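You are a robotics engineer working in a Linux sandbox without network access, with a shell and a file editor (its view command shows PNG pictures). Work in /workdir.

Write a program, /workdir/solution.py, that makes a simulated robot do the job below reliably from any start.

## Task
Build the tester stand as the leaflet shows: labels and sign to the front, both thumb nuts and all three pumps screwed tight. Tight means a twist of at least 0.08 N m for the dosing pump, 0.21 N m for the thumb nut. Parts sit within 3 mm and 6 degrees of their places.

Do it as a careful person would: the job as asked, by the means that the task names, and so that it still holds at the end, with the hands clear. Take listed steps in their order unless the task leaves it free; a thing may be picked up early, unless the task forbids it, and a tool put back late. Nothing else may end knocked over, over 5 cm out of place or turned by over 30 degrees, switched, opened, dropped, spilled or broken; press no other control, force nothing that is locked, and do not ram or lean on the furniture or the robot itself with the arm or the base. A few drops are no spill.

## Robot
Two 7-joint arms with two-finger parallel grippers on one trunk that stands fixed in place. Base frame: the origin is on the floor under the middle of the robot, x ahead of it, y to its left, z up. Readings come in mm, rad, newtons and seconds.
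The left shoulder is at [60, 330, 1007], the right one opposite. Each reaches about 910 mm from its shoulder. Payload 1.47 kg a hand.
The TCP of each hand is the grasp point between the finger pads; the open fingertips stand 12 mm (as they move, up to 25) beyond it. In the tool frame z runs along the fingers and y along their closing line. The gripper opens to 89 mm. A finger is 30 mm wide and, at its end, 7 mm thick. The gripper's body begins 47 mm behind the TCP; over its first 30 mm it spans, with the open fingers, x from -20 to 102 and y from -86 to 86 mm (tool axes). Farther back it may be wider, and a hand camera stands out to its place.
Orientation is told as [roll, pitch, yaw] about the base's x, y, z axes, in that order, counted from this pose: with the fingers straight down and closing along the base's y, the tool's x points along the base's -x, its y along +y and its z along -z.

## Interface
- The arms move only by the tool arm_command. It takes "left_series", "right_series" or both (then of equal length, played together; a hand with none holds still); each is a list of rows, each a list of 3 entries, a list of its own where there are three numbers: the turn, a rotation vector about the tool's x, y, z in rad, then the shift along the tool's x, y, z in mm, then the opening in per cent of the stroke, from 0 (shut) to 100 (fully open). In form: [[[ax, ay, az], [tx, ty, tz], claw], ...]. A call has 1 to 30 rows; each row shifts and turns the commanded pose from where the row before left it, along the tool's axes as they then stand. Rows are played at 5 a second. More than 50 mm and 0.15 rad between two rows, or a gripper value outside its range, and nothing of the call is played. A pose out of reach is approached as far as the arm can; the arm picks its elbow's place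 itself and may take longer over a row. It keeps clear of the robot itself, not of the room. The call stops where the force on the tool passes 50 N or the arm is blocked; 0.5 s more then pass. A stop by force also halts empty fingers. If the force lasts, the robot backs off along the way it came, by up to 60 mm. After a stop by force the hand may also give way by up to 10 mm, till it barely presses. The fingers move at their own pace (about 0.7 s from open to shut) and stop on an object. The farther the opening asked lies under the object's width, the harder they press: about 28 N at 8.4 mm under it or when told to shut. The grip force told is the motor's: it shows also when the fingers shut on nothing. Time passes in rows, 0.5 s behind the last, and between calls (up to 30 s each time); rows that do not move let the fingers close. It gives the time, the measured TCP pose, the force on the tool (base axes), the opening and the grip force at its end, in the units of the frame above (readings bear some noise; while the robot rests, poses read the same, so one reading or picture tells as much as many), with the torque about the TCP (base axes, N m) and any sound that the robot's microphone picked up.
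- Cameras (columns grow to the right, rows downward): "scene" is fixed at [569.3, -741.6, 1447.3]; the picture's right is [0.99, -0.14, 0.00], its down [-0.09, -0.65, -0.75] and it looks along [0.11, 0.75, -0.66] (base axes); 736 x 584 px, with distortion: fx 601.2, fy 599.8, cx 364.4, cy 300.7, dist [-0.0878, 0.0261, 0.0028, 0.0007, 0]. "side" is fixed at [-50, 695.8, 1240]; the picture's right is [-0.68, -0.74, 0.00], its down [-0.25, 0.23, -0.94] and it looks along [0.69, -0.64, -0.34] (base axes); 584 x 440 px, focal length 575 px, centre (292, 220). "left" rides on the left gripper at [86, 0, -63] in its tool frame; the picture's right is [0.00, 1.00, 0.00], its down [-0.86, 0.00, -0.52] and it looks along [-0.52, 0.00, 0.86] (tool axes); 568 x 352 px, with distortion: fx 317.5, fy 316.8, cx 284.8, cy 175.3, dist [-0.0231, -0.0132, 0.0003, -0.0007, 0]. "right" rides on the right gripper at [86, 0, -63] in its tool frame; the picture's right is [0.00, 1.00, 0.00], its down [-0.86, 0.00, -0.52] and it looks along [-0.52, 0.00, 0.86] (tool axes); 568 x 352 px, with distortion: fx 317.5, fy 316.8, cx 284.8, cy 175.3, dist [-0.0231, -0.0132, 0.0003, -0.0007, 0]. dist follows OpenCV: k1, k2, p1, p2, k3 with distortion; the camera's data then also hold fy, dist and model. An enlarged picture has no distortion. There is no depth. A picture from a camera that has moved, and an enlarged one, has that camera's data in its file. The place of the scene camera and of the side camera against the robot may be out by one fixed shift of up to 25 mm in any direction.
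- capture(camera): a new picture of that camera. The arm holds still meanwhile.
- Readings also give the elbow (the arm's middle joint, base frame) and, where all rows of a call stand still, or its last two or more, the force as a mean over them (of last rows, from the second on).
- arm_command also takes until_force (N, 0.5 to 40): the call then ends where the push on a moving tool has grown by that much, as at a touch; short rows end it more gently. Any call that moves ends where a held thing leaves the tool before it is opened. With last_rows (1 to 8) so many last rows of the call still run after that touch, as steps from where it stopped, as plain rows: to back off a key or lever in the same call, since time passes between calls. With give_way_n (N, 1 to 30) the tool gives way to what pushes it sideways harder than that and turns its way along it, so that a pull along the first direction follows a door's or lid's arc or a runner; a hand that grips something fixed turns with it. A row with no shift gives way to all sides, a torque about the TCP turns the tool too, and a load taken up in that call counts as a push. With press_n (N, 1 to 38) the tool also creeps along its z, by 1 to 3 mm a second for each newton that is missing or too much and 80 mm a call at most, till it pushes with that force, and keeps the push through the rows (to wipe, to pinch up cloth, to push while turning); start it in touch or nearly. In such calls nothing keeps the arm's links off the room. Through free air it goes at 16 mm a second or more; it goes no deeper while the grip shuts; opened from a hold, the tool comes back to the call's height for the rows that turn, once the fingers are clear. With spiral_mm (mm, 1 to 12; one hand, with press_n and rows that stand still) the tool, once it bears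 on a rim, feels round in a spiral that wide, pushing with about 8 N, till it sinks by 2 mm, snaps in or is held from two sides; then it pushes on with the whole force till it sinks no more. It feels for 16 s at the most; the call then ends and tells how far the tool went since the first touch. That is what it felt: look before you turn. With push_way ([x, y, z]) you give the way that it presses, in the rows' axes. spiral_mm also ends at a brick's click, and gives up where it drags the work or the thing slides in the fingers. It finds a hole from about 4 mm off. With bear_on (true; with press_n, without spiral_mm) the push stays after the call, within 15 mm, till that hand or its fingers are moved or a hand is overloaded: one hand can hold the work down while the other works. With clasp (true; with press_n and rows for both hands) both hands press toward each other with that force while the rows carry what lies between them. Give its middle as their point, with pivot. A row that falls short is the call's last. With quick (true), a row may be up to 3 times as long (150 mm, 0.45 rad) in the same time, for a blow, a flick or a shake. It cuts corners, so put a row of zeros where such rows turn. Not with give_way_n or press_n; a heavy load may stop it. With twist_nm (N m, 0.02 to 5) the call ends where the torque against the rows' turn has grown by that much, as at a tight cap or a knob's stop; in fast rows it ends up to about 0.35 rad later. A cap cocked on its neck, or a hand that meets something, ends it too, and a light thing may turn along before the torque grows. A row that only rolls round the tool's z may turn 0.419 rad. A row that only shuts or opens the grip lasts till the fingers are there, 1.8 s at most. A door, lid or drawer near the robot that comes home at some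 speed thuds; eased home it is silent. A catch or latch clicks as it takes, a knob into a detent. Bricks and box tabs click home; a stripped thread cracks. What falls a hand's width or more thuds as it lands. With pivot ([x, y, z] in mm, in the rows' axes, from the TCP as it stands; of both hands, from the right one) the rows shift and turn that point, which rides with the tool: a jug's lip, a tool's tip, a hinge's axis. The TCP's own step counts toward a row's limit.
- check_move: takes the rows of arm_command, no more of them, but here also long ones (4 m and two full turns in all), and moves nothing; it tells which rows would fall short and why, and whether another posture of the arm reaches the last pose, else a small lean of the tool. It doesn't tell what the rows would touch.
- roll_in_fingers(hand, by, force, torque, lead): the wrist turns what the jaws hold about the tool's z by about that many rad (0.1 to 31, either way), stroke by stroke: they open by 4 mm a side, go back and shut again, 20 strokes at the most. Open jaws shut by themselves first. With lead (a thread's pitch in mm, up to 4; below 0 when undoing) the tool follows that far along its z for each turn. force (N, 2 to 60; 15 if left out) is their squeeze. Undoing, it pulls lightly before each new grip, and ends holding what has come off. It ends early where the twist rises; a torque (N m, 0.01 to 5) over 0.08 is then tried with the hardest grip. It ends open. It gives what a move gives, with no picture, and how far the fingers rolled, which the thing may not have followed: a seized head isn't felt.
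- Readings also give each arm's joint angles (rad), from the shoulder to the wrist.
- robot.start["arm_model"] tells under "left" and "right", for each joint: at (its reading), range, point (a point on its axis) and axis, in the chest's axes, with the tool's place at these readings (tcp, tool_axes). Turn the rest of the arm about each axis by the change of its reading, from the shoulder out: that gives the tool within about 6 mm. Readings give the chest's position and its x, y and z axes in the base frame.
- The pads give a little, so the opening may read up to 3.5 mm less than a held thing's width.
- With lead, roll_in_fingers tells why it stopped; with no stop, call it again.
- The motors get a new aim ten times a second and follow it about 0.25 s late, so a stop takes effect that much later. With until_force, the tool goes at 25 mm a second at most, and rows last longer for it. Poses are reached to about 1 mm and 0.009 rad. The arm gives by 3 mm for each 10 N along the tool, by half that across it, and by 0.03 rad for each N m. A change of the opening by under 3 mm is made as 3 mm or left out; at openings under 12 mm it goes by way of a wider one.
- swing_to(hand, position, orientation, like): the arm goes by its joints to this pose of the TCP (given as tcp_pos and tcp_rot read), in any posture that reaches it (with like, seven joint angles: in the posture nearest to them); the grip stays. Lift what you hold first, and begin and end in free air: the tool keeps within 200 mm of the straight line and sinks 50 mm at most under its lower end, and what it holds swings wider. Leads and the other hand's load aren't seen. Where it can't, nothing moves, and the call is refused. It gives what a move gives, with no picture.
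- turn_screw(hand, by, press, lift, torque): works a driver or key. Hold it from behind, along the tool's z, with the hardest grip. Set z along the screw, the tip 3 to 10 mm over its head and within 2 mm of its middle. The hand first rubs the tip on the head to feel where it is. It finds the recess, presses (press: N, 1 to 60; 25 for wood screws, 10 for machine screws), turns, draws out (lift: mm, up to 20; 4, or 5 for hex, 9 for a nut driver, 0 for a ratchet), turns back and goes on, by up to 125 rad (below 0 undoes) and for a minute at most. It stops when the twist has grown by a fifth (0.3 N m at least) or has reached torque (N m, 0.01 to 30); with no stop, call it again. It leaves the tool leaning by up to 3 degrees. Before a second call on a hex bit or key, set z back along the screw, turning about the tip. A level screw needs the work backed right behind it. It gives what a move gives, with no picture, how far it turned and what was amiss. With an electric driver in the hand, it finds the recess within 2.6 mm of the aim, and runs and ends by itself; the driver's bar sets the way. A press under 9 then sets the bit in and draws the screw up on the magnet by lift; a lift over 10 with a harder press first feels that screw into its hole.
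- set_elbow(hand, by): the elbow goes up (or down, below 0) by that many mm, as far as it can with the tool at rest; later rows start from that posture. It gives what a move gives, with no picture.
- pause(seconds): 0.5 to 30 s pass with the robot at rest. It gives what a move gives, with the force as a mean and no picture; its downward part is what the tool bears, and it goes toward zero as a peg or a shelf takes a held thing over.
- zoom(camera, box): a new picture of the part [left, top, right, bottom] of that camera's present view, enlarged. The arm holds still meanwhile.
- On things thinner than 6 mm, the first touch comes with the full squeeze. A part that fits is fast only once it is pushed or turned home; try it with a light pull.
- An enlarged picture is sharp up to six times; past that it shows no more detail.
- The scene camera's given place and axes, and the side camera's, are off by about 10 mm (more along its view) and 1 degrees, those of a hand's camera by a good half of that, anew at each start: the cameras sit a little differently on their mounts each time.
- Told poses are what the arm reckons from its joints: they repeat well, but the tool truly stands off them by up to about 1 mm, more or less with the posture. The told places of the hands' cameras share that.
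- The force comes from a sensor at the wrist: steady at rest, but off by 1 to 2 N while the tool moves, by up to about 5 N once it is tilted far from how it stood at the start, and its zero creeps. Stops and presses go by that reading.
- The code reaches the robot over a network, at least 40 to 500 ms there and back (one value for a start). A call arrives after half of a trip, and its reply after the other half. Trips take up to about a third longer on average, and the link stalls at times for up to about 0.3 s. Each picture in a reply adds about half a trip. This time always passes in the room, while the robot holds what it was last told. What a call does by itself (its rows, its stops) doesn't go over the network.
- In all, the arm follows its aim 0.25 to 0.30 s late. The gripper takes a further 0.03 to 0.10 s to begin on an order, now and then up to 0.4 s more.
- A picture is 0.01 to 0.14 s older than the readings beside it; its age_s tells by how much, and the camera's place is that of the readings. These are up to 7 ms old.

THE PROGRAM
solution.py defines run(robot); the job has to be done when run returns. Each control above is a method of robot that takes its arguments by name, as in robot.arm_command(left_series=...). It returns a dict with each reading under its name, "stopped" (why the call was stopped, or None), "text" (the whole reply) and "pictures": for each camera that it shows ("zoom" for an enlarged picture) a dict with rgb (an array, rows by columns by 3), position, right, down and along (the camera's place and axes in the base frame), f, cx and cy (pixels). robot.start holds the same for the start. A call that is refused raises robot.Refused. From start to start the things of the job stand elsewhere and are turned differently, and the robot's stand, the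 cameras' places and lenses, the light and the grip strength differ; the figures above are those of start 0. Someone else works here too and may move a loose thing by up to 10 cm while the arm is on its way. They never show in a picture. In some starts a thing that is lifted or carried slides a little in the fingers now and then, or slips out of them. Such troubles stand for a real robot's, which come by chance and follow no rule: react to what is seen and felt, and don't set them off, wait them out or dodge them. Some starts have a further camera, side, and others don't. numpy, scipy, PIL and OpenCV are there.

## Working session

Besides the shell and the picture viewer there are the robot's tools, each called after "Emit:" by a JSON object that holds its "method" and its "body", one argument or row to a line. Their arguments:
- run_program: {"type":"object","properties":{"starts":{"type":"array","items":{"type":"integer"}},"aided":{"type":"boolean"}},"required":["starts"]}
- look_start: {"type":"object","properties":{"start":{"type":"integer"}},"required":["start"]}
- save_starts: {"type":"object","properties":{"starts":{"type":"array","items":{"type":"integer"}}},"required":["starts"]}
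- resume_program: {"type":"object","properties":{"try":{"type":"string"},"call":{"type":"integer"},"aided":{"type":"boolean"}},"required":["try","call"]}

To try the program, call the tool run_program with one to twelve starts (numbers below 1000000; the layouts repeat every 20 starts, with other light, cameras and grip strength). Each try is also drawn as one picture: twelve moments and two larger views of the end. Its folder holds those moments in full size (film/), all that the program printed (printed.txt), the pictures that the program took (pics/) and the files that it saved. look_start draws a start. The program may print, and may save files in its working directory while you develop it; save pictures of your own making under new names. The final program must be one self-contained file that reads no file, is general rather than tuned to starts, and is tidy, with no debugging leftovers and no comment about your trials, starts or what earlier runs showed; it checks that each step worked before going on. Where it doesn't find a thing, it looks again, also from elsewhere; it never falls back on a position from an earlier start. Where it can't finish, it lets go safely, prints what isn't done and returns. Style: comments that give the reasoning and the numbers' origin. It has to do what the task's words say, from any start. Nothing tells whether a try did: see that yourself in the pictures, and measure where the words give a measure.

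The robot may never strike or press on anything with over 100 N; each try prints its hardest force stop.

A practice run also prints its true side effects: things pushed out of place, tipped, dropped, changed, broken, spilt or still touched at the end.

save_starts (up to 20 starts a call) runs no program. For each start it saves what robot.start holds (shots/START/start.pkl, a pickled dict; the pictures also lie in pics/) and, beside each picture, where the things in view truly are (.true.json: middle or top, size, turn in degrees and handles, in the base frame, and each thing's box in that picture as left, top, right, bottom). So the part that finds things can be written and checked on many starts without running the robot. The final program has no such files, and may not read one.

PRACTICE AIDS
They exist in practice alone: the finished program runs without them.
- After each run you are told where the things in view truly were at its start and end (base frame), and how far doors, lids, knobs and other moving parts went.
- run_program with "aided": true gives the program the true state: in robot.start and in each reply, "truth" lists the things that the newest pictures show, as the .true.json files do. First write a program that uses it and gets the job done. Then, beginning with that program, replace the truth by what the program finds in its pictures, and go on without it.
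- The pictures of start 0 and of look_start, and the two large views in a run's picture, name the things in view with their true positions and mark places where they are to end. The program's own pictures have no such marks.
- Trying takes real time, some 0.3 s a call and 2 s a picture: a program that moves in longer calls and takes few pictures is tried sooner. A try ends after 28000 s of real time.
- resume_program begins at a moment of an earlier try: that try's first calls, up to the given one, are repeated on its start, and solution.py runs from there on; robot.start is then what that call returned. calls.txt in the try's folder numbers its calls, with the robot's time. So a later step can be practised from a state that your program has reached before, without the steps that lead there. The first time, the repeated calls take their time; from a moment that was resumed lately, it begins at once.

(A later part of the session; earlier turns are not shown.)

```bash
cd /workdir && ls && wc -l src/*.py && cat src/a_geom.py src/b_vision.py
```

```text
dev
pics
runs
shots
solution.py
src
start0
   92 src/a_geom.py
  383 src/b_vision.py
  266 src/c_parts.py
  199 src/d_arm.py
  187 src/e_find.py
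  247 src/f_scene.py
  467 src/g_job.py
 1841 total
import functools
import math
from itertools import islice
from typing import NamedTuple

import cv2
import numpy as np
from scipy.spatial.transform import Rotation

EX, EY, EZ = np.eye(3)
DOWN = np.diag([-1.0, 1.0, -1.0])      # tool axes at roll = pitch = yaw = 0


def vec(*a):
    return np.array(a, float)


def unit(v):
    return v / (np.linalg.norm(v, axis=-1, keepdims=True) + 1e-12)


def turn(rotvec):
    return Rotation.from_rotvec(rotvec).as_matrix()


def turn_of(R):
    return Rotation.from_matrix(R).as_rotvec()


def rz(deg):
    return turn(EZ * math.radians(deg))


def rx(deg):
    return turn(EX * math.radians(deg))


def ry(deg):
    return turn(EY * math.radians(deg))


def wrap(deg, period=360.0):
    return (deg + period / 2) % period - period / 2


class Pose:
    """A rigid frame: place p (mm) and axes R (columns)."""

    def __init__(self, p=(0, 0, 0), R=None):
        self.p = np.array(p, float)
        self.R = np.eye(3) if R is None else np.array(R, float)

    def __matmul__(self, other):
        return Pose(self.R @ other.p + self.p, self.R @ other.R)

    def __call__(self, points):
        return np.asarray(points, float) @ self.R.T + self.p

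    def __repr__(self):
        return "(%.1f, %.1f, %.1f; yaw %.1f, tilt %.1f)" % (*self.p, self.yaw, self.tilt)

    @property
    def inv(self):
        return Pose(-self.R.T @ self.p, self.R.T)

    @property
    def yaw(self):
        return math.degrees(math.atan2(-self.R[0, 1], self.R[1, 1]))

    @property
    def tilt(self):
        return math.degrees(math.acos(min(1.0, abs(self.R[2, 2]))))

    def shifted(self, d):
        return Pose(self.p + d, self.R)

    def up(self, h):
        return self.shifted(EZ * h)

    def nudged(self, d):
        """Shifted by d[:3] and turned about its own origin by d[3:], both in the parent's axes."""
        return Pose(self.p + d[:3], turn(d[3:]) @ self.R)


def angle_between(a, b):
    """The turn from one pose to another, in degrees."""
    return math.degrees(np.linalg.norm(turn_of(a.R.T @ b.R)))


def hand_axes(yaw, lean=0.0):
    """Tool axes for a yaw and a lean about the closing line; a positive lean lowers the camera's side."""
    return rz(yaw) @ ry(-lean) @ DOWN


# --------------------------------------------------------------------------------------------
# Pictures and solids
# --------------------------------------------------------------------------------------------

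class Shot:
    """One picture of a hand camera, with the tool's pose and the opening when it was taken."""

    def __init__(self, picture, hand):
        self.hand, self.tool, self.width = hand, hand.pose, hand.width
        self.rgb = picture["rgb"].astype(np.float32)
        self.size = vec(self.rgb.shape[1], self.rgb.shape[0])
        self.focal = vec(picture["f"], picture.get("fy", picture["f"]))
        self.centre = vec(picture["cx"], picture["cy"])
        self.dist = np.array(picture.get("dist", np.zeros(5)), float)

    @property
    def camera(self):
        return self.tool @ self.hand.mount

    def pixels(self, points):
        """Pixels of points given in the camera's frame."""
        k1, k2, p1, p2, k3 = self.dist
        depth = np.maximum(points[..., 2], 1.0)
        x, y = points[..., 0] / depth, points[..., 1] / depth
        r2 = np.minimum(x * x + y * y, 1.5)      # the lens polynomial folds over far outside the picture
        k = 1 + r2 * (k1 + r2 * (k2 + r2 * k3))
        bent = [x * k + 2 * p1 * x * y + p2 * (r2 + 2 * x * x), y * k + p1 * (r2 + 2 * y * y) + 2 * p2 * x * y]
        return np.stack(bent, -1) * self.focal + self.centre

    def project(self, points):
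        return self.pixels(self.camera.inv(points))

    def within(self, uv, margin=2):
        return ((uv >= margin) & (uv <= self.size - 1 - margin)).all(-1)

    def rays(self, uv):
        """Unit directions (base frame) through pixels."""
        uv = np.asarray(uv, float)
        ray = np.concatenate([(uv - self.centre) / self.focal, np.ones(uv.shape[:-1] + (1,))], -1)
        for _ in range(3):
            ray[..., :2] += (uv - self.pixels(ray)) / self.focal
        return unit(ray @ self.camera.R.T)

    def on_level(self, uv, z):
        """Where the rays through pixels meet the height z."""
        ray, eye = self.rays(uv), self.camera.p
        return eye + ray * ((z - eye[2]) / np.minimum(ray[..., 2:], -1e-3))


def sample(image, uv):
    """Bilinear values of an image at an array of pixels of any shape."""
    flat = uv.reshape(-1, 2).astype(np.float32)
    padded = np.zeros((-(-max(len(flat), 1) // 1000) * 1000, 2), np.float32)
    padded[:len(flat)] = flat
    out = cv2.remap(image, padded.reshape(-1, 1000, 2), None, cv2.INTER_LINEAR, borderMode=cv2.BORDER_REPLICATE)
    return out.reshape((-1,) + image.shape[2:])[:len(flat)].reshape(uv.shape[:-1] + image.shape[2:])


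class Box:
    """A block along its model's axes. `own` is 1 where it has the model's colour, 0 for a label."""

    def __init__(self, xs, ys, zs, rounding=0.0, own=1, drawn=True):
        self.lo, self.hi = np.sort(np.array([xs, ys, zs], float), axis=1).T
        self.rounding, self.own, self.drawn = rounding, own, drawn

    def hit(self, eye, rays):
        """Distance along each ray (inf for a miss), and the upward part of the face that it meets."""
        rays = np.where(np.abs(rays) < 1e-9, 1e-9, rays)
        a, b = (self.lo - eye) / rays, (self.hi - eye) / rays
        near = np.minimum(a, b)
        t = near.max(1)
        met = (t < np.maximum(a, b).min(1)) & (t > 0)
        return np.where(met, t, np.inf), (near.argmax(1) == 2) * -np.sign(rays[:, 2])

    def distance(self, points):
        d = np.maximum(self.lo - points, points - self.hi)
        return np.linalg.norm(np.maximum(d, 0), axis=-1) + np.minimum(d.max(-1), 0)

    def edges(self, eye, step):
        """Points on the sharp edges, their tangents, and where the rounded edges appear from the eye."""
        out, r = [], self.rounding
        for along in range(3):
            i, j = (along + 1) % 3, (along + 2) % 3
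            length = self.hi[along] - self.lo[along] - 2 * r - 2
            if length < 1:
                continue
            n = max(1, round(length / step))
            for si in (-1, 1):
                for sj in (-1, 1):
                    p = np.zeros((n, 3))
                    p[:, along] = self.lo[along] + r + 1 + (np.arange(n) + 0.5) / n * length
                    p[:, i], p[:, j] = (self.hi if si > 0 else self.lo)[i], (self.hi if sj > 0 else self.lo)[j]
                    faces = int(si * (eye[i] - p[0, i]) > 0) + int(sj * (eye[j] - p[0, j]) > 0)
                    if faces == 0:
                        continue
                    tangent, corner = np.eye(3)[along], si * np.eye(3)[i] + sj * np.eye(3)[j]
                    way = unit(corner if faces == 2 else np.cross(tangent, eye - p[0]))
                    out.append((p, np.tile(tangent, (n, 1)), p + r * (way * np.sign(way @ corner) - corner)))
        return out


class Rod:
    """A cylinder along its model's z. A hole or a mouth is a very flat one with own = 0."""

    def __init__(self, x, y, radius, zs, rounding=0.0, own=1, drawn=True):
        self.mid, self.radius, self.zs = vec(x, y, 0), radius, zs
        self.lo, self.hi = vec(x - radius, y - radius, zs[0]), vec(x + radius, y + radius, zs[1])
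        self.rounding, self.own, self.drawn = rounding, own, drawn

    def hit(self, eye, rays):
        o, flat = (eye - self.mid)[:2], rays[:, :2]
        a, b = (flat * flat).sum(1) + 1e-12, flat @ o
        square = b * b - a * (o @ o - self.radius ** 2)
        root = np.sqrt(np.maximum(square, 0))
        rise = np.where(np.abs(rays[:, 2]) < 1e-9, 1e-9, rays[:, 2])
        za, zb = (self.zs[0] - eye[2]) / rise, (self.zs[1] - eye[2]) / rise
        side, cap = (-b - root) / a, np.minimum(za, zb)
        t = np.maximum(side, cap)
        met = (square > 0) & (t < np.minimum((root - b) / a, np.maximum(za, zb))) & (t > 0)
        return np.where(met, t, np.inf), (cap > side) * -np.sign(rise)

    def distance(self, points):
        d = np.stack([np.linalg.norm((points - self.mid)[..., :2], axis=-1) - self.radius,
                      np.maximum(self.zs[0] - points[..., 2], points[..., 2] - self.zs[1])], -1)
        return np.linalg.norm(np.maximum(d, 0), axis=-1) + np.minimum(d.max(-1), 0)

    def edges(self, eye, step):
        out, r = [], self.rounding
        angles = np.linspace(0, 2 * np.pi, max(20, int(2 * np.pi * self.radius / step)), endpoint=False)
        radial = np.stack([np.cos(angles), np.sin(angles), 0 * angles], 1)
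        tangent = np.cross(EZ, radial)
        height = self.zs[1] - self.zs[0]
        for z, sign in ((self.zs[1], 1), (self.zs[0], -1))[:2 if height > 1 else 1]:
            p = self.mid + radial * self.radius + EZ * z
            corner = radial + sign * EZ
            both = (((eye - p) * radial).sum(1) > 0) & (sign * (eye[2] - z) > 0)
            way = unit(np.where(both[:, None], corner, np.cross(tangent, eye - p)))
            out.append((p, tangent, p + r * (way * np.sign((way * corner).sum(1))[:, None] - corner)))
        o = (eye - self.mid)[:2]
        if np.linalg.norm(o) > self.radius + 1 and height > 2 * r + 3:
            n = max(2, round(height / step))
            zs = self.zs[0] + r + 1 + (np.arange(n) + 0.5) / n * (height - 2 * r - 2)
            for sign in (-1, 1):
                a = math.atan2(o[1], o[0]) + sign * math.acos(self.radius / np.linalg.norm(o))
                p = self.mid + self.radius * vec(math.cos(a), math.sin(a), 0) + zs[:, None] * EZ
                out.append((p, np.tile(EZ, (n, 1)), p))
        return out


class Thing:
    """A model (solids, and a tone that is high on its colour) at a pose.

    The pose is in the robot's frame, or in that of its `holder`: a hand, or the stand's base. With
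    `creases` the edges between its own faces count too: light comes from above, so tops are brighter.
    """

    shiny = False

    def __init__(self, name, solids, tone=None, pose=None, step=3.0, creases=False, holder=None):
        self.name, self.solids, self.tone, self.pose = name, solids, tone, pose
        self.step, self.creases, self.holder = step, creases, holder
        self.lo = np.min([s.lo for s in solids], 0)
        self.hi = np.max([s.hi for s in solids], 0)
        self.middle = (self.lo + self.hi) / 2
        self.corners = self.middle + (self.hi - self.lo) / 2 * grid(*[(1, 1)] * 3)

    def place(self, shot=None):
        """The pose in the robot's frame, now or when the shot was taken."""
        if self.holder is None:
            return self.pose
        return (shot.tool if shot is not None and shot.hand is self.holder else self.holder.pose) @ self.pose

    def shade(self, rgb):
        """What is higher inside the thing than outside at its edges: its tone, or the glare that bleaches metal."""
        return self.tone(rgb) + self.shiny * np.clip((rgb[..., :2].min(-1) - 215) / 35, 0, 1)

    def hit(self, eye, rays):
        """Distance, upward part and `own` of what rays in the model's frame meet first."""
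        t, up, own = np.full(len(rays), np.inf), np.zeros(len(rays)), np.zeros(len(rays))
        for solid in self.solids:
            ts, ups = solid.hit(eye, rays)
            nearer = ts < t
            t[nearer], up[nearer], own[nearer] = ts[nearer], ups[nearer], solid.own
        return t, up, own

    def distance(self, points):
        local = self.place().inv(points)
        return np.min([s.distance(local) for s in self.solids], 0)


def hidden(shot, points, others):
    """Which points (base frame) lie behind one of the other things in this shot."""
    out = np.zeros(len(points), bool)
    for other in others:
        back = other.place(shot).inv
        eye = back(shot.camera.p)
        way = back(points) - eye
        near = np.isfinite(Box(*zip(other.lo, other.hi)).hit(eye, unit(way))[0]) | \
            ((eye > other.lo) & (eye < other.hi)).all()
        if near.any():
            out[near] |= other.hit(eye, unit(way[near]))[0] < np.linalg.norm(way[near], axis=1) - 1.0
    return out


# --------------------------------------------------------------------------------------------
# Fitting models to the edges in pictures
# --------------------------------------------------------------------------------------------

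def brightness(rgb):
    return rgb.mean(-1)


class Outline:
    """The edges that a thing should show in a shot: model points, and image normals to the duller side."""

    def __init__(self, shot, thing, others, creases=True):
        self.shot, self.thing = shot, thing
        place = thing.place(shot)
        eye = place.inv(shot.camera.p)
        pieces = [e for s in thing.solids if s.drawn for e in s.edges(eye, thing.step)]
        sharp, tangent, points = (np.concatenate(a) for a in zip(*pieces))
        reach = np.linalg.norm(sharp - eye, axis=1)
        across = unit(np.cross(tangent, sharp - eye))
        # Two rays, a hair to either side of each edge, tell whether it shows and which side is which.
        (ta, upa, owna), (tb, upb, ownb) = (thing.hit(eye, unit(sharp + s * 0.15 * across - eye)) for s in (1, -1))
        shows = np.abs(np.minimum(ta, tb) - reach) < 2.0
        side = owna - ownb
        self.crease = side == 0
        if creases and thing.creases:
            higher = np.where(np.isfinite(ta + tb) & (upa > 0), np.clip(np.minimum(tb, 1e6) - np.minimum(ta, 1e6), -9, 9), 0)
            side = np.where(self.crease, np.where(upa != upb, np.sign(upa - upb), np.fix(higher / 4)), side)
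        across = across * -np.sign(side)[:, None]
        uv = shot.project(place(points))
        along = shot.project(place(points + 0.5 * tangent)) - uv
        normal = unit(along[:, ::-1] * vec(1, -1))
        normal *= np.sign(((shot.project(place(points + across)) - uv) * normal).sum(1))[:, None]
        keep = shows & (side != 0) & shot.within(uv, 4) & (shot.camera.inv(place(points))[:, 2] > 25)
        for s in (-1.5, 1.5):
            if keep.any():
                keep[keep] = ~hidden(shot, place(points[keep] + s * across[keep] + unit(eye - points[keep]) * 2), others)
        self.points, self.normal, self.crease = points[keep], normal[keep], self.crease[keep]
        self.scale = shot.focal[0] / reach[keep]        # px to a mm

    def pixels(self):
        return self.shot.project(self.thing.place(self.shot)(self.points))

    def slopes(self, uv, reach):
        """Offsets (px) along each normal, and how steeply the colour changes there in the expected way."""
        offsets = np.arange(-reach - 2.5, reach + 2.6, 0.5)
        lines = uv[:, None] + offsets[:, None] * self.normal[:, None]
        sideways = (self.normal[:, ::-1] * vec(1, -1))[:, None]
        colour = sum(sample(self.shot.rgb, lines + s * sideways) for s in (-1.2, 0, 1.2)) / 3
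        tone = np.where(self.crease[:, None], brightness(colour), self.thing.shade(colour))

        def slope(a):
            return (a[:, :-4] + a[:, 1:-3] - a[:, 3:-1] - a[:, 4:]) / 3

        return offsets[2:-2], np.linalg.norm(slope(colour), axis=-1) * (slope(tone) > 0)

    def match(self, reach):
        """Find each edge in the picture within `reach` px; strong and near ones are preferred."""
        uv = self.pixels()
        offsets, slope = self.slopes(uv, reach)
        left, mid, right = slope[:, :-2], slope[:, 1:-1], slope[:, 2:]
        peak = (mid >= left) & (mid > right) & (mid > 3.0)        # 3 grey levels a pixel is above the grain
        score = peak * np.minimum(mid, 40) * np.exp(-0.7 * (offsets[1:-1] / reach) ** 2)
        rows, best = np.arange(len(uv)), score.argmax(1)
        a, b, c = left[rows, best], mid[rows, best], right[rows, best]
        shift = offsets[1:-1][best] + 0.25 * (a - c) / np.minimum(a - 2 * b + c, -1e-6)
        self.weight = (score[rows, best] > 0) * np.minimum(b / 12, 1.0)
        self.found = uv + self.normal * np.where(self.weight > 0, shift, 0)[:, None]

    def misfit(self):
        return ((self.pixels() - self.found) * self.normal).sum(1)


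def jaws(hand, width):
    return Thing("fingers", finger_solids(width), dark, Pose(), 2.0, holder=hand)


def fingers(shot):
    """The jaws as they stood in a shot."""
    return jaws(shot.hand, shot.width)


class Free:
    """A pose that a fit may change: obj.attr, with a standard deviation (mm, degrees) for each freedom."""

    def __init__(self, obj, attr, spread):
        self.obj, self.attr, self.first = obj, attr, getattr(obj, attr)
        self.spread = np.r_[spread[:3], np.radians(spread[3:])]
        self.axes = np.flatnonzero(self.spread)
        self.values = np.zeros(len(self.axes))

    def set(self, values):
        self.values, d = values, np.zeros(6)
        d[self.axes] = values * self.spread[self.axes]
        setattr(self.obj, self.attr, self.first.nudged(d))


def solve(outlines, frees, cuts):
    """Gauss-Newton steps that move the free poses onto matched edges; misfits over `cut` px are ignored."""
    def misfits():
        return np.concatenate([o.misfit() for o in outlines])

    trust = np.concatenate([o.weight for o in outlines])
    for cut in cuts:
        error, columns = misfits(), []
        for free in frees:
            values = free.values
            for probe in np.eye(len(values)) * 0.01:
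                free.set(values + probe)
                columns.append((misfits() - error) / 0.01)
            free.set(values)
        jacobian, x = np.array(columns).T, np.concatenate([f.values for f in frees])
        # Neighbouring edge points err alike, so each counts as if it were good to 1.5 px only.
        weight = trust * np.clip(1 - (error / cut) ** 2, 0, 1) ** 2 / 1.5 ** 2
        x = x - np.linalg.solve(jacobian.T @ (jacobian * weight[:, None]) + np.eye(len(x)),
                                jacobian.T @ (weight * error) + x)
        for free, values in zip(frees, np.split(x, np.cumsum([len(f.axes) for f in frees]))):
            free.set(values)


def outlines_of(pairs, others, creases=True):
    out = []
    for shot, thing in pairs:
        around = [o for o in others if o is not thing] + ([] if thing.name == "fingers" else [fingers(shot)])
        around += [jaws(h, h.width) for h in {o.holder for o in others} - {None, shot.hand} if not isinstance(h, Thing)]
        out.append(Outline(shot, thing, around, creases))
    return [o for o in out if len(o.points)]


def fit(pairs, frees, others, reaches):
    """Match and solve in turn for pairs of (shot, thing), with search widths (px) from coarse to fine."""
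    outlines = []
    for reach in reaches:
        outlines = outlines_of(pairs, others, creases=reach <= 3)
        if not outlines:
            break
        for outline in outlines:
            outline.match(reach)
        solve(outlines, frees, [1.6 * reach, 0.8 * reach])
    return outlines


def grid(*spans):
    """All combinations of (half width, step) ranges, as rows."""
    axes = [np.arange(-round(half / step), round(half / step) + 1) * step for half, step in spans]
    return np.stack(np.meshgrid(*axes, indexing="ij"), -1).reshape(-1, len(spans))


def search(shots, thing, poses, shifts, others, blur=1.3):
    """Put the thing at the best of all poses x shifts, judged by the edges that it would have there.

    The pictures are blurred by about half a step of the shifts, so that no edge falls between two.
    """
    best, best_pose = -1.0, poses[0]
    slopes = {}
    for shot in shots:
        smooth = cv2.GaussianBlur(shot.rgb, (0, 0), blur)
        layers = np.dstack([smooth, thing.shade(smooth)]).astype(np.float32) * blur
        slopes[shot] = np.gradient(layers, axis=1), np.gradient(layers, axis=0)
    for pose in poses:
        thing.pose, total, count = pose, np.zeros(len(shifts)), 10
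        for o in outlines_of([(s, thing) for s in shots], others, creases=False):
            pick = slice(None, None, len(o.points) // 150 + 1)
            place, normal = thing.place(o.shot), o.normal[pick]
            uv = o.shot.project(place(o.points[pick]) + (shifts @ (place.R @ pose.R.T).T)[:, None])
            slope = sum(sample(slopes[o.shot][k], uv) * normal[:, k, None] for k in (0, 1))
            strength = np.minimum(np.linalg.norm(slope[..., :3], axis=-1) / 16, 1) * (slope[..., 3] < 0)
            total, count = total + (strength * o.shot.within(uv)).sum(1), count + len(normal)
        if total.max() / count > best:
            best, best_pose = total.max() / count, pose.shifted(shifts[total.argmax()])
    thing.pose = best_pose
    return best


def agreement(outlines):
    """The share of the expected edge points that were found where the model has them, to 1.3 px or 0.5 mm."""
    good = [(o.weight > 0) & (np.abs(o.misfit()) < np.maximum(1.3, 0.5 * o.scale)) for o in outlines]
    return float(np.concatenate(good).mean()) if sum(map(len, good)) >= 15 else 0.0
```

```bash
cd /workdir && cat src/c_parts.py src/d_arm.py
```

```text
# --------------------------------------------------------------------------------------------
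# The parts. Sizes (mm) are measured on the kit. A model has its origin in the middle of the
# face that it stands on; in the finished stand all models have x to the back and z up.
# --------------------------------------------------------------------------------------------

# Tones are logarithms, so that a change of light or a colour cast shifts the bench's tone and a
# part's by the same amount. The 10 grey levels that are added keep the grain of dark areas small.

def ratio(rgb, over, under):
    return np.log((rgb[..., over] + 10) / (rgb[..., under] + 10))


def dark(rgb):
    return -np.log(rgb.mean(-1) + 10)


def white(rgb):
    return np.log(rgb[..., 2] + 10)


def bluish(rgb):
    return ratio(rgb, 2, 1)


def green(rgb):
    return ratio(rgb, 1, 0)


def orange(rgb):
    return ratio(rgb, 0, 1)


def yellow(rgb):
    return ratio(rgb, 1, 2) - 2 * np.maximum(np.abs(ratio(rgb, 0, 1) - 0.2) - 0.25, 0)


def tip_reach(width):
    """How far the fingertips stand beyond the TCP. They swing on links of 55 mm: 12 open, 24 shut."""
    return 12 + math.sqrt(55 ** 2 - (35.5 - (88.8 - width) / 2) ** 2) - math.sqrt(55 ** 2 - 35.5 ** 2)


def dip(lean):
    """How far the lower corner of a leaning fingertip, 30 mm wide, lies under its middle."""
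    return 15 * math.sin(math.radians(abs(lean)))


def finger_solids(width):
    """Pads, fingers, their backs and the knuckles, in the tool's frame."""
    tip, solids = tip_reach(width), []
    for s in (1, -1):
        y = width / 2 + 0.17
        solids += [Box((-15.6, 13), (s * y, s * (y + 2)), (tip - 36, tip - 1.3)),
                   Box((-15, 15), (s * (y + 2), s * (y + 6.9)), (tip - 38, tip - 2.5)),
                   Box((-10, 10), (s * (y + 3), s * (y + 12)), (tip - 60, tip - 7), drawn=False),
                   Box((-17, 17), (s * (y + 2), s * (y + 20)), (tip - 75, tip - 36), drawn=False)]
    return solids


def walls(x, y, half_x, half_y, top, thickness=3.5):
    """The four walls round a pocket of the base."""
    xs, ys, zs = (x - half_x, x + half_x), (y - half_y, y + half_y), (12, top)
    long = (ys[0] - thickness, ys[1] + thickness)
    return [Box((xs[0] - thickness, xs[0]), long, zs, 0.6), Box((xs[1], xs[1] + thickness), long, zs, 0.6),
            Box(xs, (ys[0] - thickness, ys[0]), zs, 0.6), Box(xs, (ys[1], ys[1] + thickness), zs, 0.6)]


RECESS, ROW, SLOT = -41.2, 10.0, 57.1       # x of the base's recess, its row of pockets and posts, its slot
POCKETS = {"yellow": 72.0, "green": 0.0, "orange": -72.0}     # their y, in the leaflet's order of colours
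STUDS = (-126.0, 126.0)
FLOOR, SHOULDER, STUD_TOP = 14.0, 96.0, 123.0       # heights of the pockets' floors, the plate's seat, the studs
NECK_TOP = 104.0        # a bottle's height


class Part(Thing):
    """A part of the kit, with what it takes to find and to handle it."""

    contrast = (0.0, 9.0)   # how far (from, to) its colour lies above the bench's in its tone
    period = 360            # degrees after which its outline repeats
    fixture = 0.0           # height above the bench at which it is laid out
    width = 0.0             # what the opening reads while it is held
    depth = 0.0             # how far it sinks into its seat, or into the fixture that it comes in
    rim = 6.0               # height above its seat of the lowest rim that it may catch on
    play = 0.5              # degrees that it may lean while it sits there
    foot = (0, 0, 0)        # the point that enters the seat first
    sway = 2.5              # degrees that it may turn in the fingers; one picture can't tell for a small round part
    misses = 0              # how often it has missed its seat
    lost = False            # it is not where its pose says
    home = None             # where it was laid out
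    stances = [Pose()]      # how it may come to lie on a level top when it is dropped
    rests = [Pose()]        # how it may be put aside on the bench

    @property
    def opening(self):
        """6 mm to either side: well over the cameras' error, and narrow enough between two bottles."""
        return self.width + 12

    def grip(self, tips, yaw, lean=0.0):
        """The tool's pose in the part's frame, from the point between the fingertips."""
        return Pose(tips, hand_axes(yaw, lean)) @ Pose((0, 0, -tip_reach(self.width)))

    def odd_grips(self):
        """Grips for when it lies so that none of its usual `grips` will do."""
        return []


class Thread(NamedTuple):
    """How a part is screwed on."""

    start: float        # mm above its seat at which the thread takes
    pitch: float
    tips: float         # mm above its seat at which the fingertips take it for each stroke
    facet: float        # degrees from its own yaw to where the pads lie flat on it
    symmetry: int       # degrees after which the fingers fit it again
    lift: float         # mm that the open hand has to rise to turn back
    pace: float         # degrees to a row
    snug: float         # N m that end a stroke: above the reading's wavering of 0.1
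    enough: float       # N m that it has to hold: what the task asks, and 0.03 for the reading's error
    tight: float        # N m that it is brought to if the fingers don't slip first


class Base(Part):
    contrast, period = (0.3, 9.0), 180

    def __init__(self):
        solids = [Box((-68, 68), (-145, 145), (3.3, 13.4), 1.0)]
        solids += walls(RECESS, 0, 18.7, 95.6, 20) + walls(SLOT, 0, 2.33, 80.2, 29.8)
        for y in POCKETS.values():
            solids += walls(ROW, y, 22.46, 22.46, 36)
        for y in STUDS:
            solids += [Rod(ROW, y, 7.8, (12, SHOULDER), drawn=False), Rod(ROW, y, 4, (SHOULDER, STUD_TOP), drawn=False)]
        super().__init__("base", solids, white, creases=True)


class Tray(Part):
    contrast, period, width, depth = (0.5, 9.0), 180, 2.7, 6.0

    def __init__(self):
        super().__init__("drip tray", [Box((-18, 18), (-95, 95), (0, 18), 2.0)], dark)

    def shade(self, rgb):
        """Its own shadow is darker than its rim (about 65 grey levels), but keeps the bench's warm hue."""
        return dark(np.maximum(rgb, 75)) + 4 * ratio(rgb, 2, 0)

    def grips(self):
        """By a long wall, with the tips just above the recess's rim: there is no room beside the tray.

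        The grip is off the middle toward the camera, which then sees the tray's near end.
        """
        return [self.grip((x, y * side, 8 + dip(lean)), -90 * side, lean)
                for lean in (0, -15) for y in (32, 65) for x in (-17, 17) for side in (1, -1)]

    def odd_grips(self):
        return [self.grip((x, y, 6 + dip(lean)), yaw, lean)
                for y in (0, 32, -32, 65, -65) for lean in (0, -15, 15, -30) for x in (-17, 17) for yaw in (90, -90)]


class Bottle(Part):
    contrast, period, width, depth, rim = (0.55, 9.0), 90, 42.4, 22.0, 22.0
    stances = [Pose(), Pose((0, 0, 21.4), ry(90))]

    def __init__(self, colour, tone):
        self.label = Box((-21.45, -21.4), (-16.9, 16.9), (25.6, 70.9), own=0, drawn=False)
        solids = [Box((-21.4, 21.4), (-21.4, 21.4), (0, 81.3), 2.8), Rod(0, 0, 10.45, (80, NECK_TOP)),
                  Rod(0, 0, 7.5, (NECK_TOP, NECK_TOP + 0.05), own=0, drawn=False), self.label]
        super().__init__(colour + " bottle", solids, tone)

    def grips(self):
        return [self.grip((0, 0, 58), yaw, lean) for lean in (-16, -28, 0) for yaw in (180, 90, 270, 0)]

    def odd_grips(self):
        """A hand that leans by half a right angle takes it lying and sets it down standing."""
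        return [self.grip((0, 0, z), yaw, lean) for z in (50, 68, 32)
                for lean in (45, -45, 55, -55, 35, -35, 16, 70, -70, 90, -90, -115) for yaw in (180, 90, 270, 0)]


class Plate(Part):
    contrast, period, fixture, width, shiny = (0.13, 0.65), 180, 16.0, 48.1, True
    depth, rim = STUD_TOP - SHOULDER, FLOOR + NECK_TOP - SHOULDER

    def __init__(self):
        holes = [Rod(0, y, 12.7, (5, 5.05), own=0) for y in POCKETS.values()]
        holes += [Rod(0, y, 4.8, (5, 5.05), own=0) for y in STUDS]
        super().__init__("locking plate", [Box((-23.8, 23.8), (-139.9, 139.9), (0, 5), 0.3)] + holes, bluish)

    def grips(self):
        """In the middle, the tips' lower corner 3 mm above the board of its rest."""
        return [self.grip((0, 0, -9 + dip(lean)), yaw, lean) for lean in (-12, -16, -20) for yaw in (90, -90)]

    def odd_grips(self):
        """Flat on the bench, the pads get less than 3 mm of its edges, and only with an upright hand."""
        tips = [(-7 + dip(lean), lean) for lean in (0, -12, 12, -24, 24, -36)] + [(-2, 0), (1.1, 0)]
        return [self.grip((0, y, z), yaw, lean) for y in (0, 35, -35, 70, -70, 105, -105) for z, lean in tips for yaw in (90, -90)]


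class Nut(Part):
    """Its thread takes with the hub down only."""

    contrast, period, width, depth, rim, sway, shiny = (0.45, 9.0), 0, 26.5, STUD_TOP - SHOULDER - 5, 14.0, 0.0, True
    thread = Thread(start=7.5, pitch=1.25, tips=6.5, facet=0.0, symmetry=45, lift=0.0, pace=20.0,
                    snug=0.2, enough=0.24, tight=0.3)
    on_edge, flipped = Pose((0, 0, 13), ry(90)), Pose((0, 0, 17), rx(180))
    stances = [Pose(), flipped, on_edge]
    rests = [Pose(), flipped] + [Pose((0, 0, 13), ry(90) @ rz(yaw)) for yaw in range(0, 360, 45)]

    def __init__(self, name):
        solids = [Rod(0, 0, 13.76, (5.2, 17)), Rod(0, 0, 9, (0, 5.2)),
                  Rod(0, 0, 3.75, (17, 17.05), own=0), Rod(0, 0, 3.75, (-0.05, 0), own=0)]
        super().__init__(name, solids, yellow, step=2.0)

    def grips(self):
        return [self.grip((0, 0, 4.6), yaw) for yaw in (180, 150, 210, 120, 240, 90, 270, 60, 300, 30, 330)]

    def odd_grips(self):
        """With the pads' lower corner 6 mm off its axis, from either end.

        At -55 degrees the hand can give it a quarter turn without meeting the bench, so it is turned over in two moves.
        """
        def leaning(lean):
            return self.grip((np.sign(lean) * (15 * math.cos(math.radians(lean)) - 6), 0, 2.2 + dip(lean)), 0, lean)

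        return [end @ Pose(R=rz(yaw)) @ leaning(lean)
                for lean in (0, -15, 15, -30, 30, -55) for end in (Pose(), self.flipped) for yaw in range(0, 360, 45)]


class Pump(Part):
    """Its origin is under the collar; the nozzle points along -x."""

    contrast, fixture, width, depth, sway, foot = (0.5, 9.0), 92.0, 31.0, 83.0, 0.0, (0, 0, -78)
    # The collar has a rib every 15 degrees. Taken on the crests, it rolls off them in the fingers.
    thread = Thread(start=6.0, pitch=3.0, tips=5.0, facet=7.5, symmetry=180, lift=50.0, pace=11.0,
                    snug=0.11, enough=0.11, tight=0.15)
    stances = [Pose((0, 0, 15.5), ry(90) @ rz(roll)) for roll in (115, -115, 60, -60, 0)]
    rests = stances[:2]     # lying, the nozzle on the bench

    def __init__(self, name):
        solids = [Rod(0, 0, 15.5, (0, 16), 1.0), Rod(0, 0, 4.8, (15, 27.7)), Rod(0, 0, 11.7, (26.7, 38), 1.5),
                  Box((-28.4, 0), (-3.8, 3.8), (31, 37), 1.0),
                  Rod(0, 0, 5.5, (-18, 0), own=0, drawn=False), Rod(0, 0, 2, (-78, 0), own=0, drawn=False)]
        super().__init__(name, solids, dark, step=2.0)

    def grips(self):
        """By the collar, the nozzle between the fingers, the tips' lower corner 2.5 mm above the rack."""
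        return [self.grip((0, 0, 2.5 + dip(lean)), yaw + self.thread.facet, lean)
                for lean in (-6, -12, -18, -24) for yaw in (180, 0)]

    def odd_grips(self):
        """Aslant or across the collar, just past its axis, wherever the nozzle leaves room for the fingers."""
        grips = [self.grip((0, 0, 6), yaw, lean) @ Pose((0, 0, 2.5))
                 for lean in (45, -45, 55, -55, 35, 70, -70, 90, -90, -115, 0, -20, 20) for yaw in np.arange(0, 360, 7.5)]
        nozzle, fingers = self.solids[3], surface(finger_solids(self.width), 3.0)
        return [grip for grip in grips if nozzle.distance(grip(fingers)).min() > 1.0]


class Sign(Part):
    contrast, period, fixture, width, depth, play = (0.5, 9.0), 180, 6.0, 4.2, 22.0, 1.4
    foot = (0, -80, 0)      # the corner under the grip
    rests = []

    def __init__(self):
        super().__init__("sign", [Box((-2, 2), (-80, 80), (0, 190), 0.5)], bluish)

    def grips(self):
        """By the top edge. The hand leans along the edge, or the slot would be out of the arm's reach."""
        return [self.grip((0, -63, 166), 90, -50)]


# --------------------------------------------------------------------------------------------
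# One arm
# --------------------------------------------------------------------------------------------

STROKE = 88.8           # full opening, as it reads
WRIST = 247.0           # from the TCP back to the sixth joint's axis (arm model)
WRIST_OFFSET = 76.0     # from that axis sideways to the seventh joint's (arm model)
REACH = 646.0           # upper arm plus forearm are 648.7 in the arm model; the elbow must not go straight
NEAREST = 180.0         # nor may it fold up fully
ROLL_LIMIT = 168.0      # the last joint ends at 175 degrees


class Trouble(Exception):
    """A step did not go as it should. The message says what was seen or felt."""


class Hand:
    """An arm with its gripper and camera. Moves are given as poses and sent as rows from the measured pose."""

    def __init__(self, robot, name):
        self.robot, self.name, self.side = robot, name, 1 if name == "left" else -1
        self.shoulder = vec(*robot.start["chest position"]) + vec(60, 330 * self.side, 0)
        self.offset = np.zeros(3)       # added to the told place, so that both arms agree on where things are
        self.read(robot.start)
        self.opening, self.load = STROKE, None
        self.idle = 0.0                 # what the torque about the vertical read before the last grip: its zero creeps
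        picture = robot.start["pictures"][name]
        axes = np.array([picture["right"], picture["down"], picture["along"]], float).T
        self.mount = self.pose.inv @ Pose(picture["position"], Rotation.from_matrix(axes).as_matrix())

    def read(self, reply):
        angles = Rotation.from_euler("xyz", reply[self.name + "_tcp_rot"])
        self.pose = Pose(self.offset + reply[self.name + "_tcp_pos"], angles.as_matrix() @ DOWN)
        self.force, self.moment = vec(*reply[self.name + "_wrist_force"]), vec(*reply[self.name + "_moment"])
        self.width, self.joints = reply[self.name + "_width"], reply[self.name + "_joint angles"]
        self.elbow = self.offset + reply[self.name + "_elbow"]

    def rebase(self, shift, shots):
        """Shift all that this arm has told and will tell about its place."""
        self.offset, self.shoulder, self.pose = self.offset + shift, self.shoulder + shift, self.pose.shifted(shift)
        for shot in shots:
            shot.tool = shot.tool.shifted(shift * (shot.hand is self))

    def look(self):
        return Shot(self.robot.capture(camera=self.name)["pictures"][self.name], self)

    # Reach. The shoulder's three joints meet in a point, so all depends on the way from there to the wrist.

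    def to_wrist(self, pose):
        """That way, in the tool's axes."""
        return pose.R.T @ (pose.p - self.shoulder) - WRIST * EZ

    def stretch(self, pose):
        """How far apart the shoulder and the forearm's end have to be."""
        x, y, z = self.to_wrist(pose)
        return math.hypot(z, math.hypot(x, y) - WRIST_OFFSET)

    def roll(self, pose):
        """The last joint's angle in degrees: 0 with the camera on the side away from the shoulder."""
        x, y, _ = self.to_wrist(pose)
        roll = math.degrees(math.atan2(y, x))
        if pose is self.pose:       # near the joint's ends only its reading tells which end it is
            roll += 360 * round((self.side * math.degrees(self.joints[6]) - roll) / 360)
        return roll

    def reaches(self, pose):
        return NEAREST <= self.stretch(pose) <= REACH + 0.5 and abs(self.roll(pose)) <= ROLL_LIMIT

    def foot(self):
        """The point that has to keep to its path, in the tool's frame: the load's foot, or the fingertips."""
        return self.load.pose(self.load.foot) if self.load else EZ * tip_reach(self.width)

    def eased(self, pose, about=None):
        """The pose, tipped toward the shoulder by as little as it takes to come within reach (30 degrees at most).

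        It tips about a point in the tool's frame, the foot if none is given.
        """
        if self.stretch(pose) <= REACH:
            return pose
        about, axis = pose(self.foot() if about is None else about), unit(np.cross(pose(-WRIST * EZ) - self.shoulder, EZ))
        low, high, best = 0.0, math.radians(30), pose
        for _ in range(9):
            tip = turn(axis * (low + high) / 2)
            tipped = Pose(about + tip @ (pose.p - about), tip @ pose.R)
            if self.stretch(tipped) <= REACH:
                high, best = (low + high) / 2, tipped
            else:
                low = (low + high) / 2
        return best

    def manages(self, pose, play, about):
        """Whether the arm comes to a pose with the tool tipped by no more than `play` degrees."""
        eased = self.eased(pose, about)
        return self.reaches(eased) and angle_between(pose, eased) <= play

    # Moves

    def line(self, start, goal, step, angle):
        """Eased poses along a straight line. They turn about the vertical the way that the last joint allows."""
        _, _, qz, qw = Rotation.from_matrix(goal.R @ start.R.T).as_quat()
        twist = 2 * math.degrees(math.atan2(qz, qw))
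        twist += 360 * round((self.roll(goal) - self.roll(start) - twist) / 360)
        rest = turn_of(start.R.T @ rz(-twist) @ goal.R)
        n = max(np.linalg.norm(goal.p - start.p) / step, math.hypot(twist, math.degrees(np.linalg.norm(rest))) / angle)
        shares = np.linspace(0, 1, max(1, math.ceil(n)) + 1)[1:]
        return [self.eased(Pose(start.p + (goal.p - start.p) * t, rz(twist * t) @ start.R @ turn(rest * t)))
                for t in shares]

    def play(self, poses, **options):
        """Send poses as rows, 30 to a call. Gives the reason if the arm stopped."""
        claw, rows = 100 * min(max(self.opening / STROKE, 0), 1), []
        for a, b in zip([self.pose] + poses, poses):
            spin, shift = turn_of(a.R.T @ b.R), a.R.T @ (b.p - a.p)
            limit = 0.41 if np.abs(spin[:2]).max() < 1e-6 else 0.148        # of a row, as is the 50 mm
            n = max(1, math.ceil(max(np.linalg.norm(spin) / limit, np.linalg.norm(shift) / 49)))
            rows += [[(spin / n).tolist(), (turn(-spin * k / n) @ shift / n).tolist(), claw] for k in range(n)]
        for first in range(0, len(rows), 30):
            reply = self.robot.arm_command(**{self.name + "_series": rows[first:first + 30]}, **options)
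            self.read(reply)
            if reply["stopped"] or "out of reach" in reply["text"]:
                return reply["stopped"] or "fell short of its pose"
        return None

    def go(self, *goals, step=40.0, angle=7.5, **options):
        """Go through poses. A row that stands still at each lets the arm, which lags by 0.3 s, get there."""
        poses = []
        for a, b in zip((self.pose,) + goals, goals):
            poses += self.line(a, b, step, angle)
            poses += poses[-1:]
        return self.play(poses, **options)

    def move(self, *goals, **pace):
        """Go where nothing should be in the way."""
        stopped = self.go(*goals, **pace)
        if stopped:
            raise Trouble("the %s hand stopped: %s" % (self.name, stopped))

    def settle(self, goal, tolerance=0.6):
        """Go to a pose. Friction in the joints leaves about 0.5 mm by chance, so a miss is tried again.

        A miss of over 2.5 mm means that something is in the way, and trying again would press on it.
        """
        goal, point = self.eased(goal), self.foot()
        self.move(goal, step=15.0)
        for _ in range(3):
            if not tolerance < np.linalg.norm(goal(point) - self.pose(point)) < 2.5:
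                break
            self.move(goal)

    def feel(self, goal, force=4.0):
        """Go to a pose gently; True if something is in the way.

        The force reading wavers in motion and ends some moves in free air, so a touch counts only if a
        second, slower try from 2 mm back ends at the same place.
        """
        way, last, step = unit(goal.p - self.pose.p), None, 4.0
        for _ in range(8):
            stopped = self.go(goal, step=step, until_force=force)
            if not stopped:
                return False
            if "as was asked" not in stopped:
                raise Trouble("the %s hand stopped: %s" % (self.name, stopped))
            if last is not None and (self.pose.p - last) @ way < 1.0:
                break
            last, step = self.pose.p, 2.0
            self.move(self.pose.shifted(-2 * way))
        return True

    def press(self, force, **options):
        """Push straight down."""
        self.play([self.pose] * 3, press_n=force, push_way=(self.pose.R.T @ -EZ).tolist(), **options)

    def twist(self, degrees, pace, lead=(), **options):
        """Turn the tool clockwise about its own axis: first through the `lead` angles, then `pace` degrees to a row."""
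        n = max(1, math.ceil(abs(degrees) / pace))
        angles = list(lead) + [a for a in degrees * np.r_[1:n + 1, n] / n if not lead or a > lead[-1]]
        return self.play([self.pose @ Pose(R=rz(angle)) for angle in angles], **options)

    def set_opening(self, opening):
        self.opening = opening
        self.play([self.pose])

    def swing(self, goal):
        """Go to a pose by the joints, into the posture with the elbow up in which `roll` and `stretch` hold."""
        x, y, _ = goal.p - self.shoulder
        like = [-self.side * math.atan2(y, x), 0.2, 0.0, 1.6, 0.0, 1.3, self.side * math.radians(self.roll(goal))]
        angles = Rotation.from_matrix(goal.R @ DOWN).as_euler("xyz")
        try:
            self.read(self.robot.swing_to(hand=self.name, position=(goal.p - self.offset).tolist(),
                                          orientation=angles.tolist(), like=like))
        except self.robot.Refused as refusal:
            raise Trouble("the %s arm can't swing there: %s" % (self.name, refusal))

    def viewpoint(self, target, yaw, slope, distance):
        """The tool pose from which the camera looks at a point, `slope` degrees off straight down."""
        axes = hand_axes(yaw, slope - 31)       # the camera is tipped 31 degrees toward the fingers
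        return Pose(target - axes @ (self.mount.p + distance * self.mount.R[:, 2]), axes)
```

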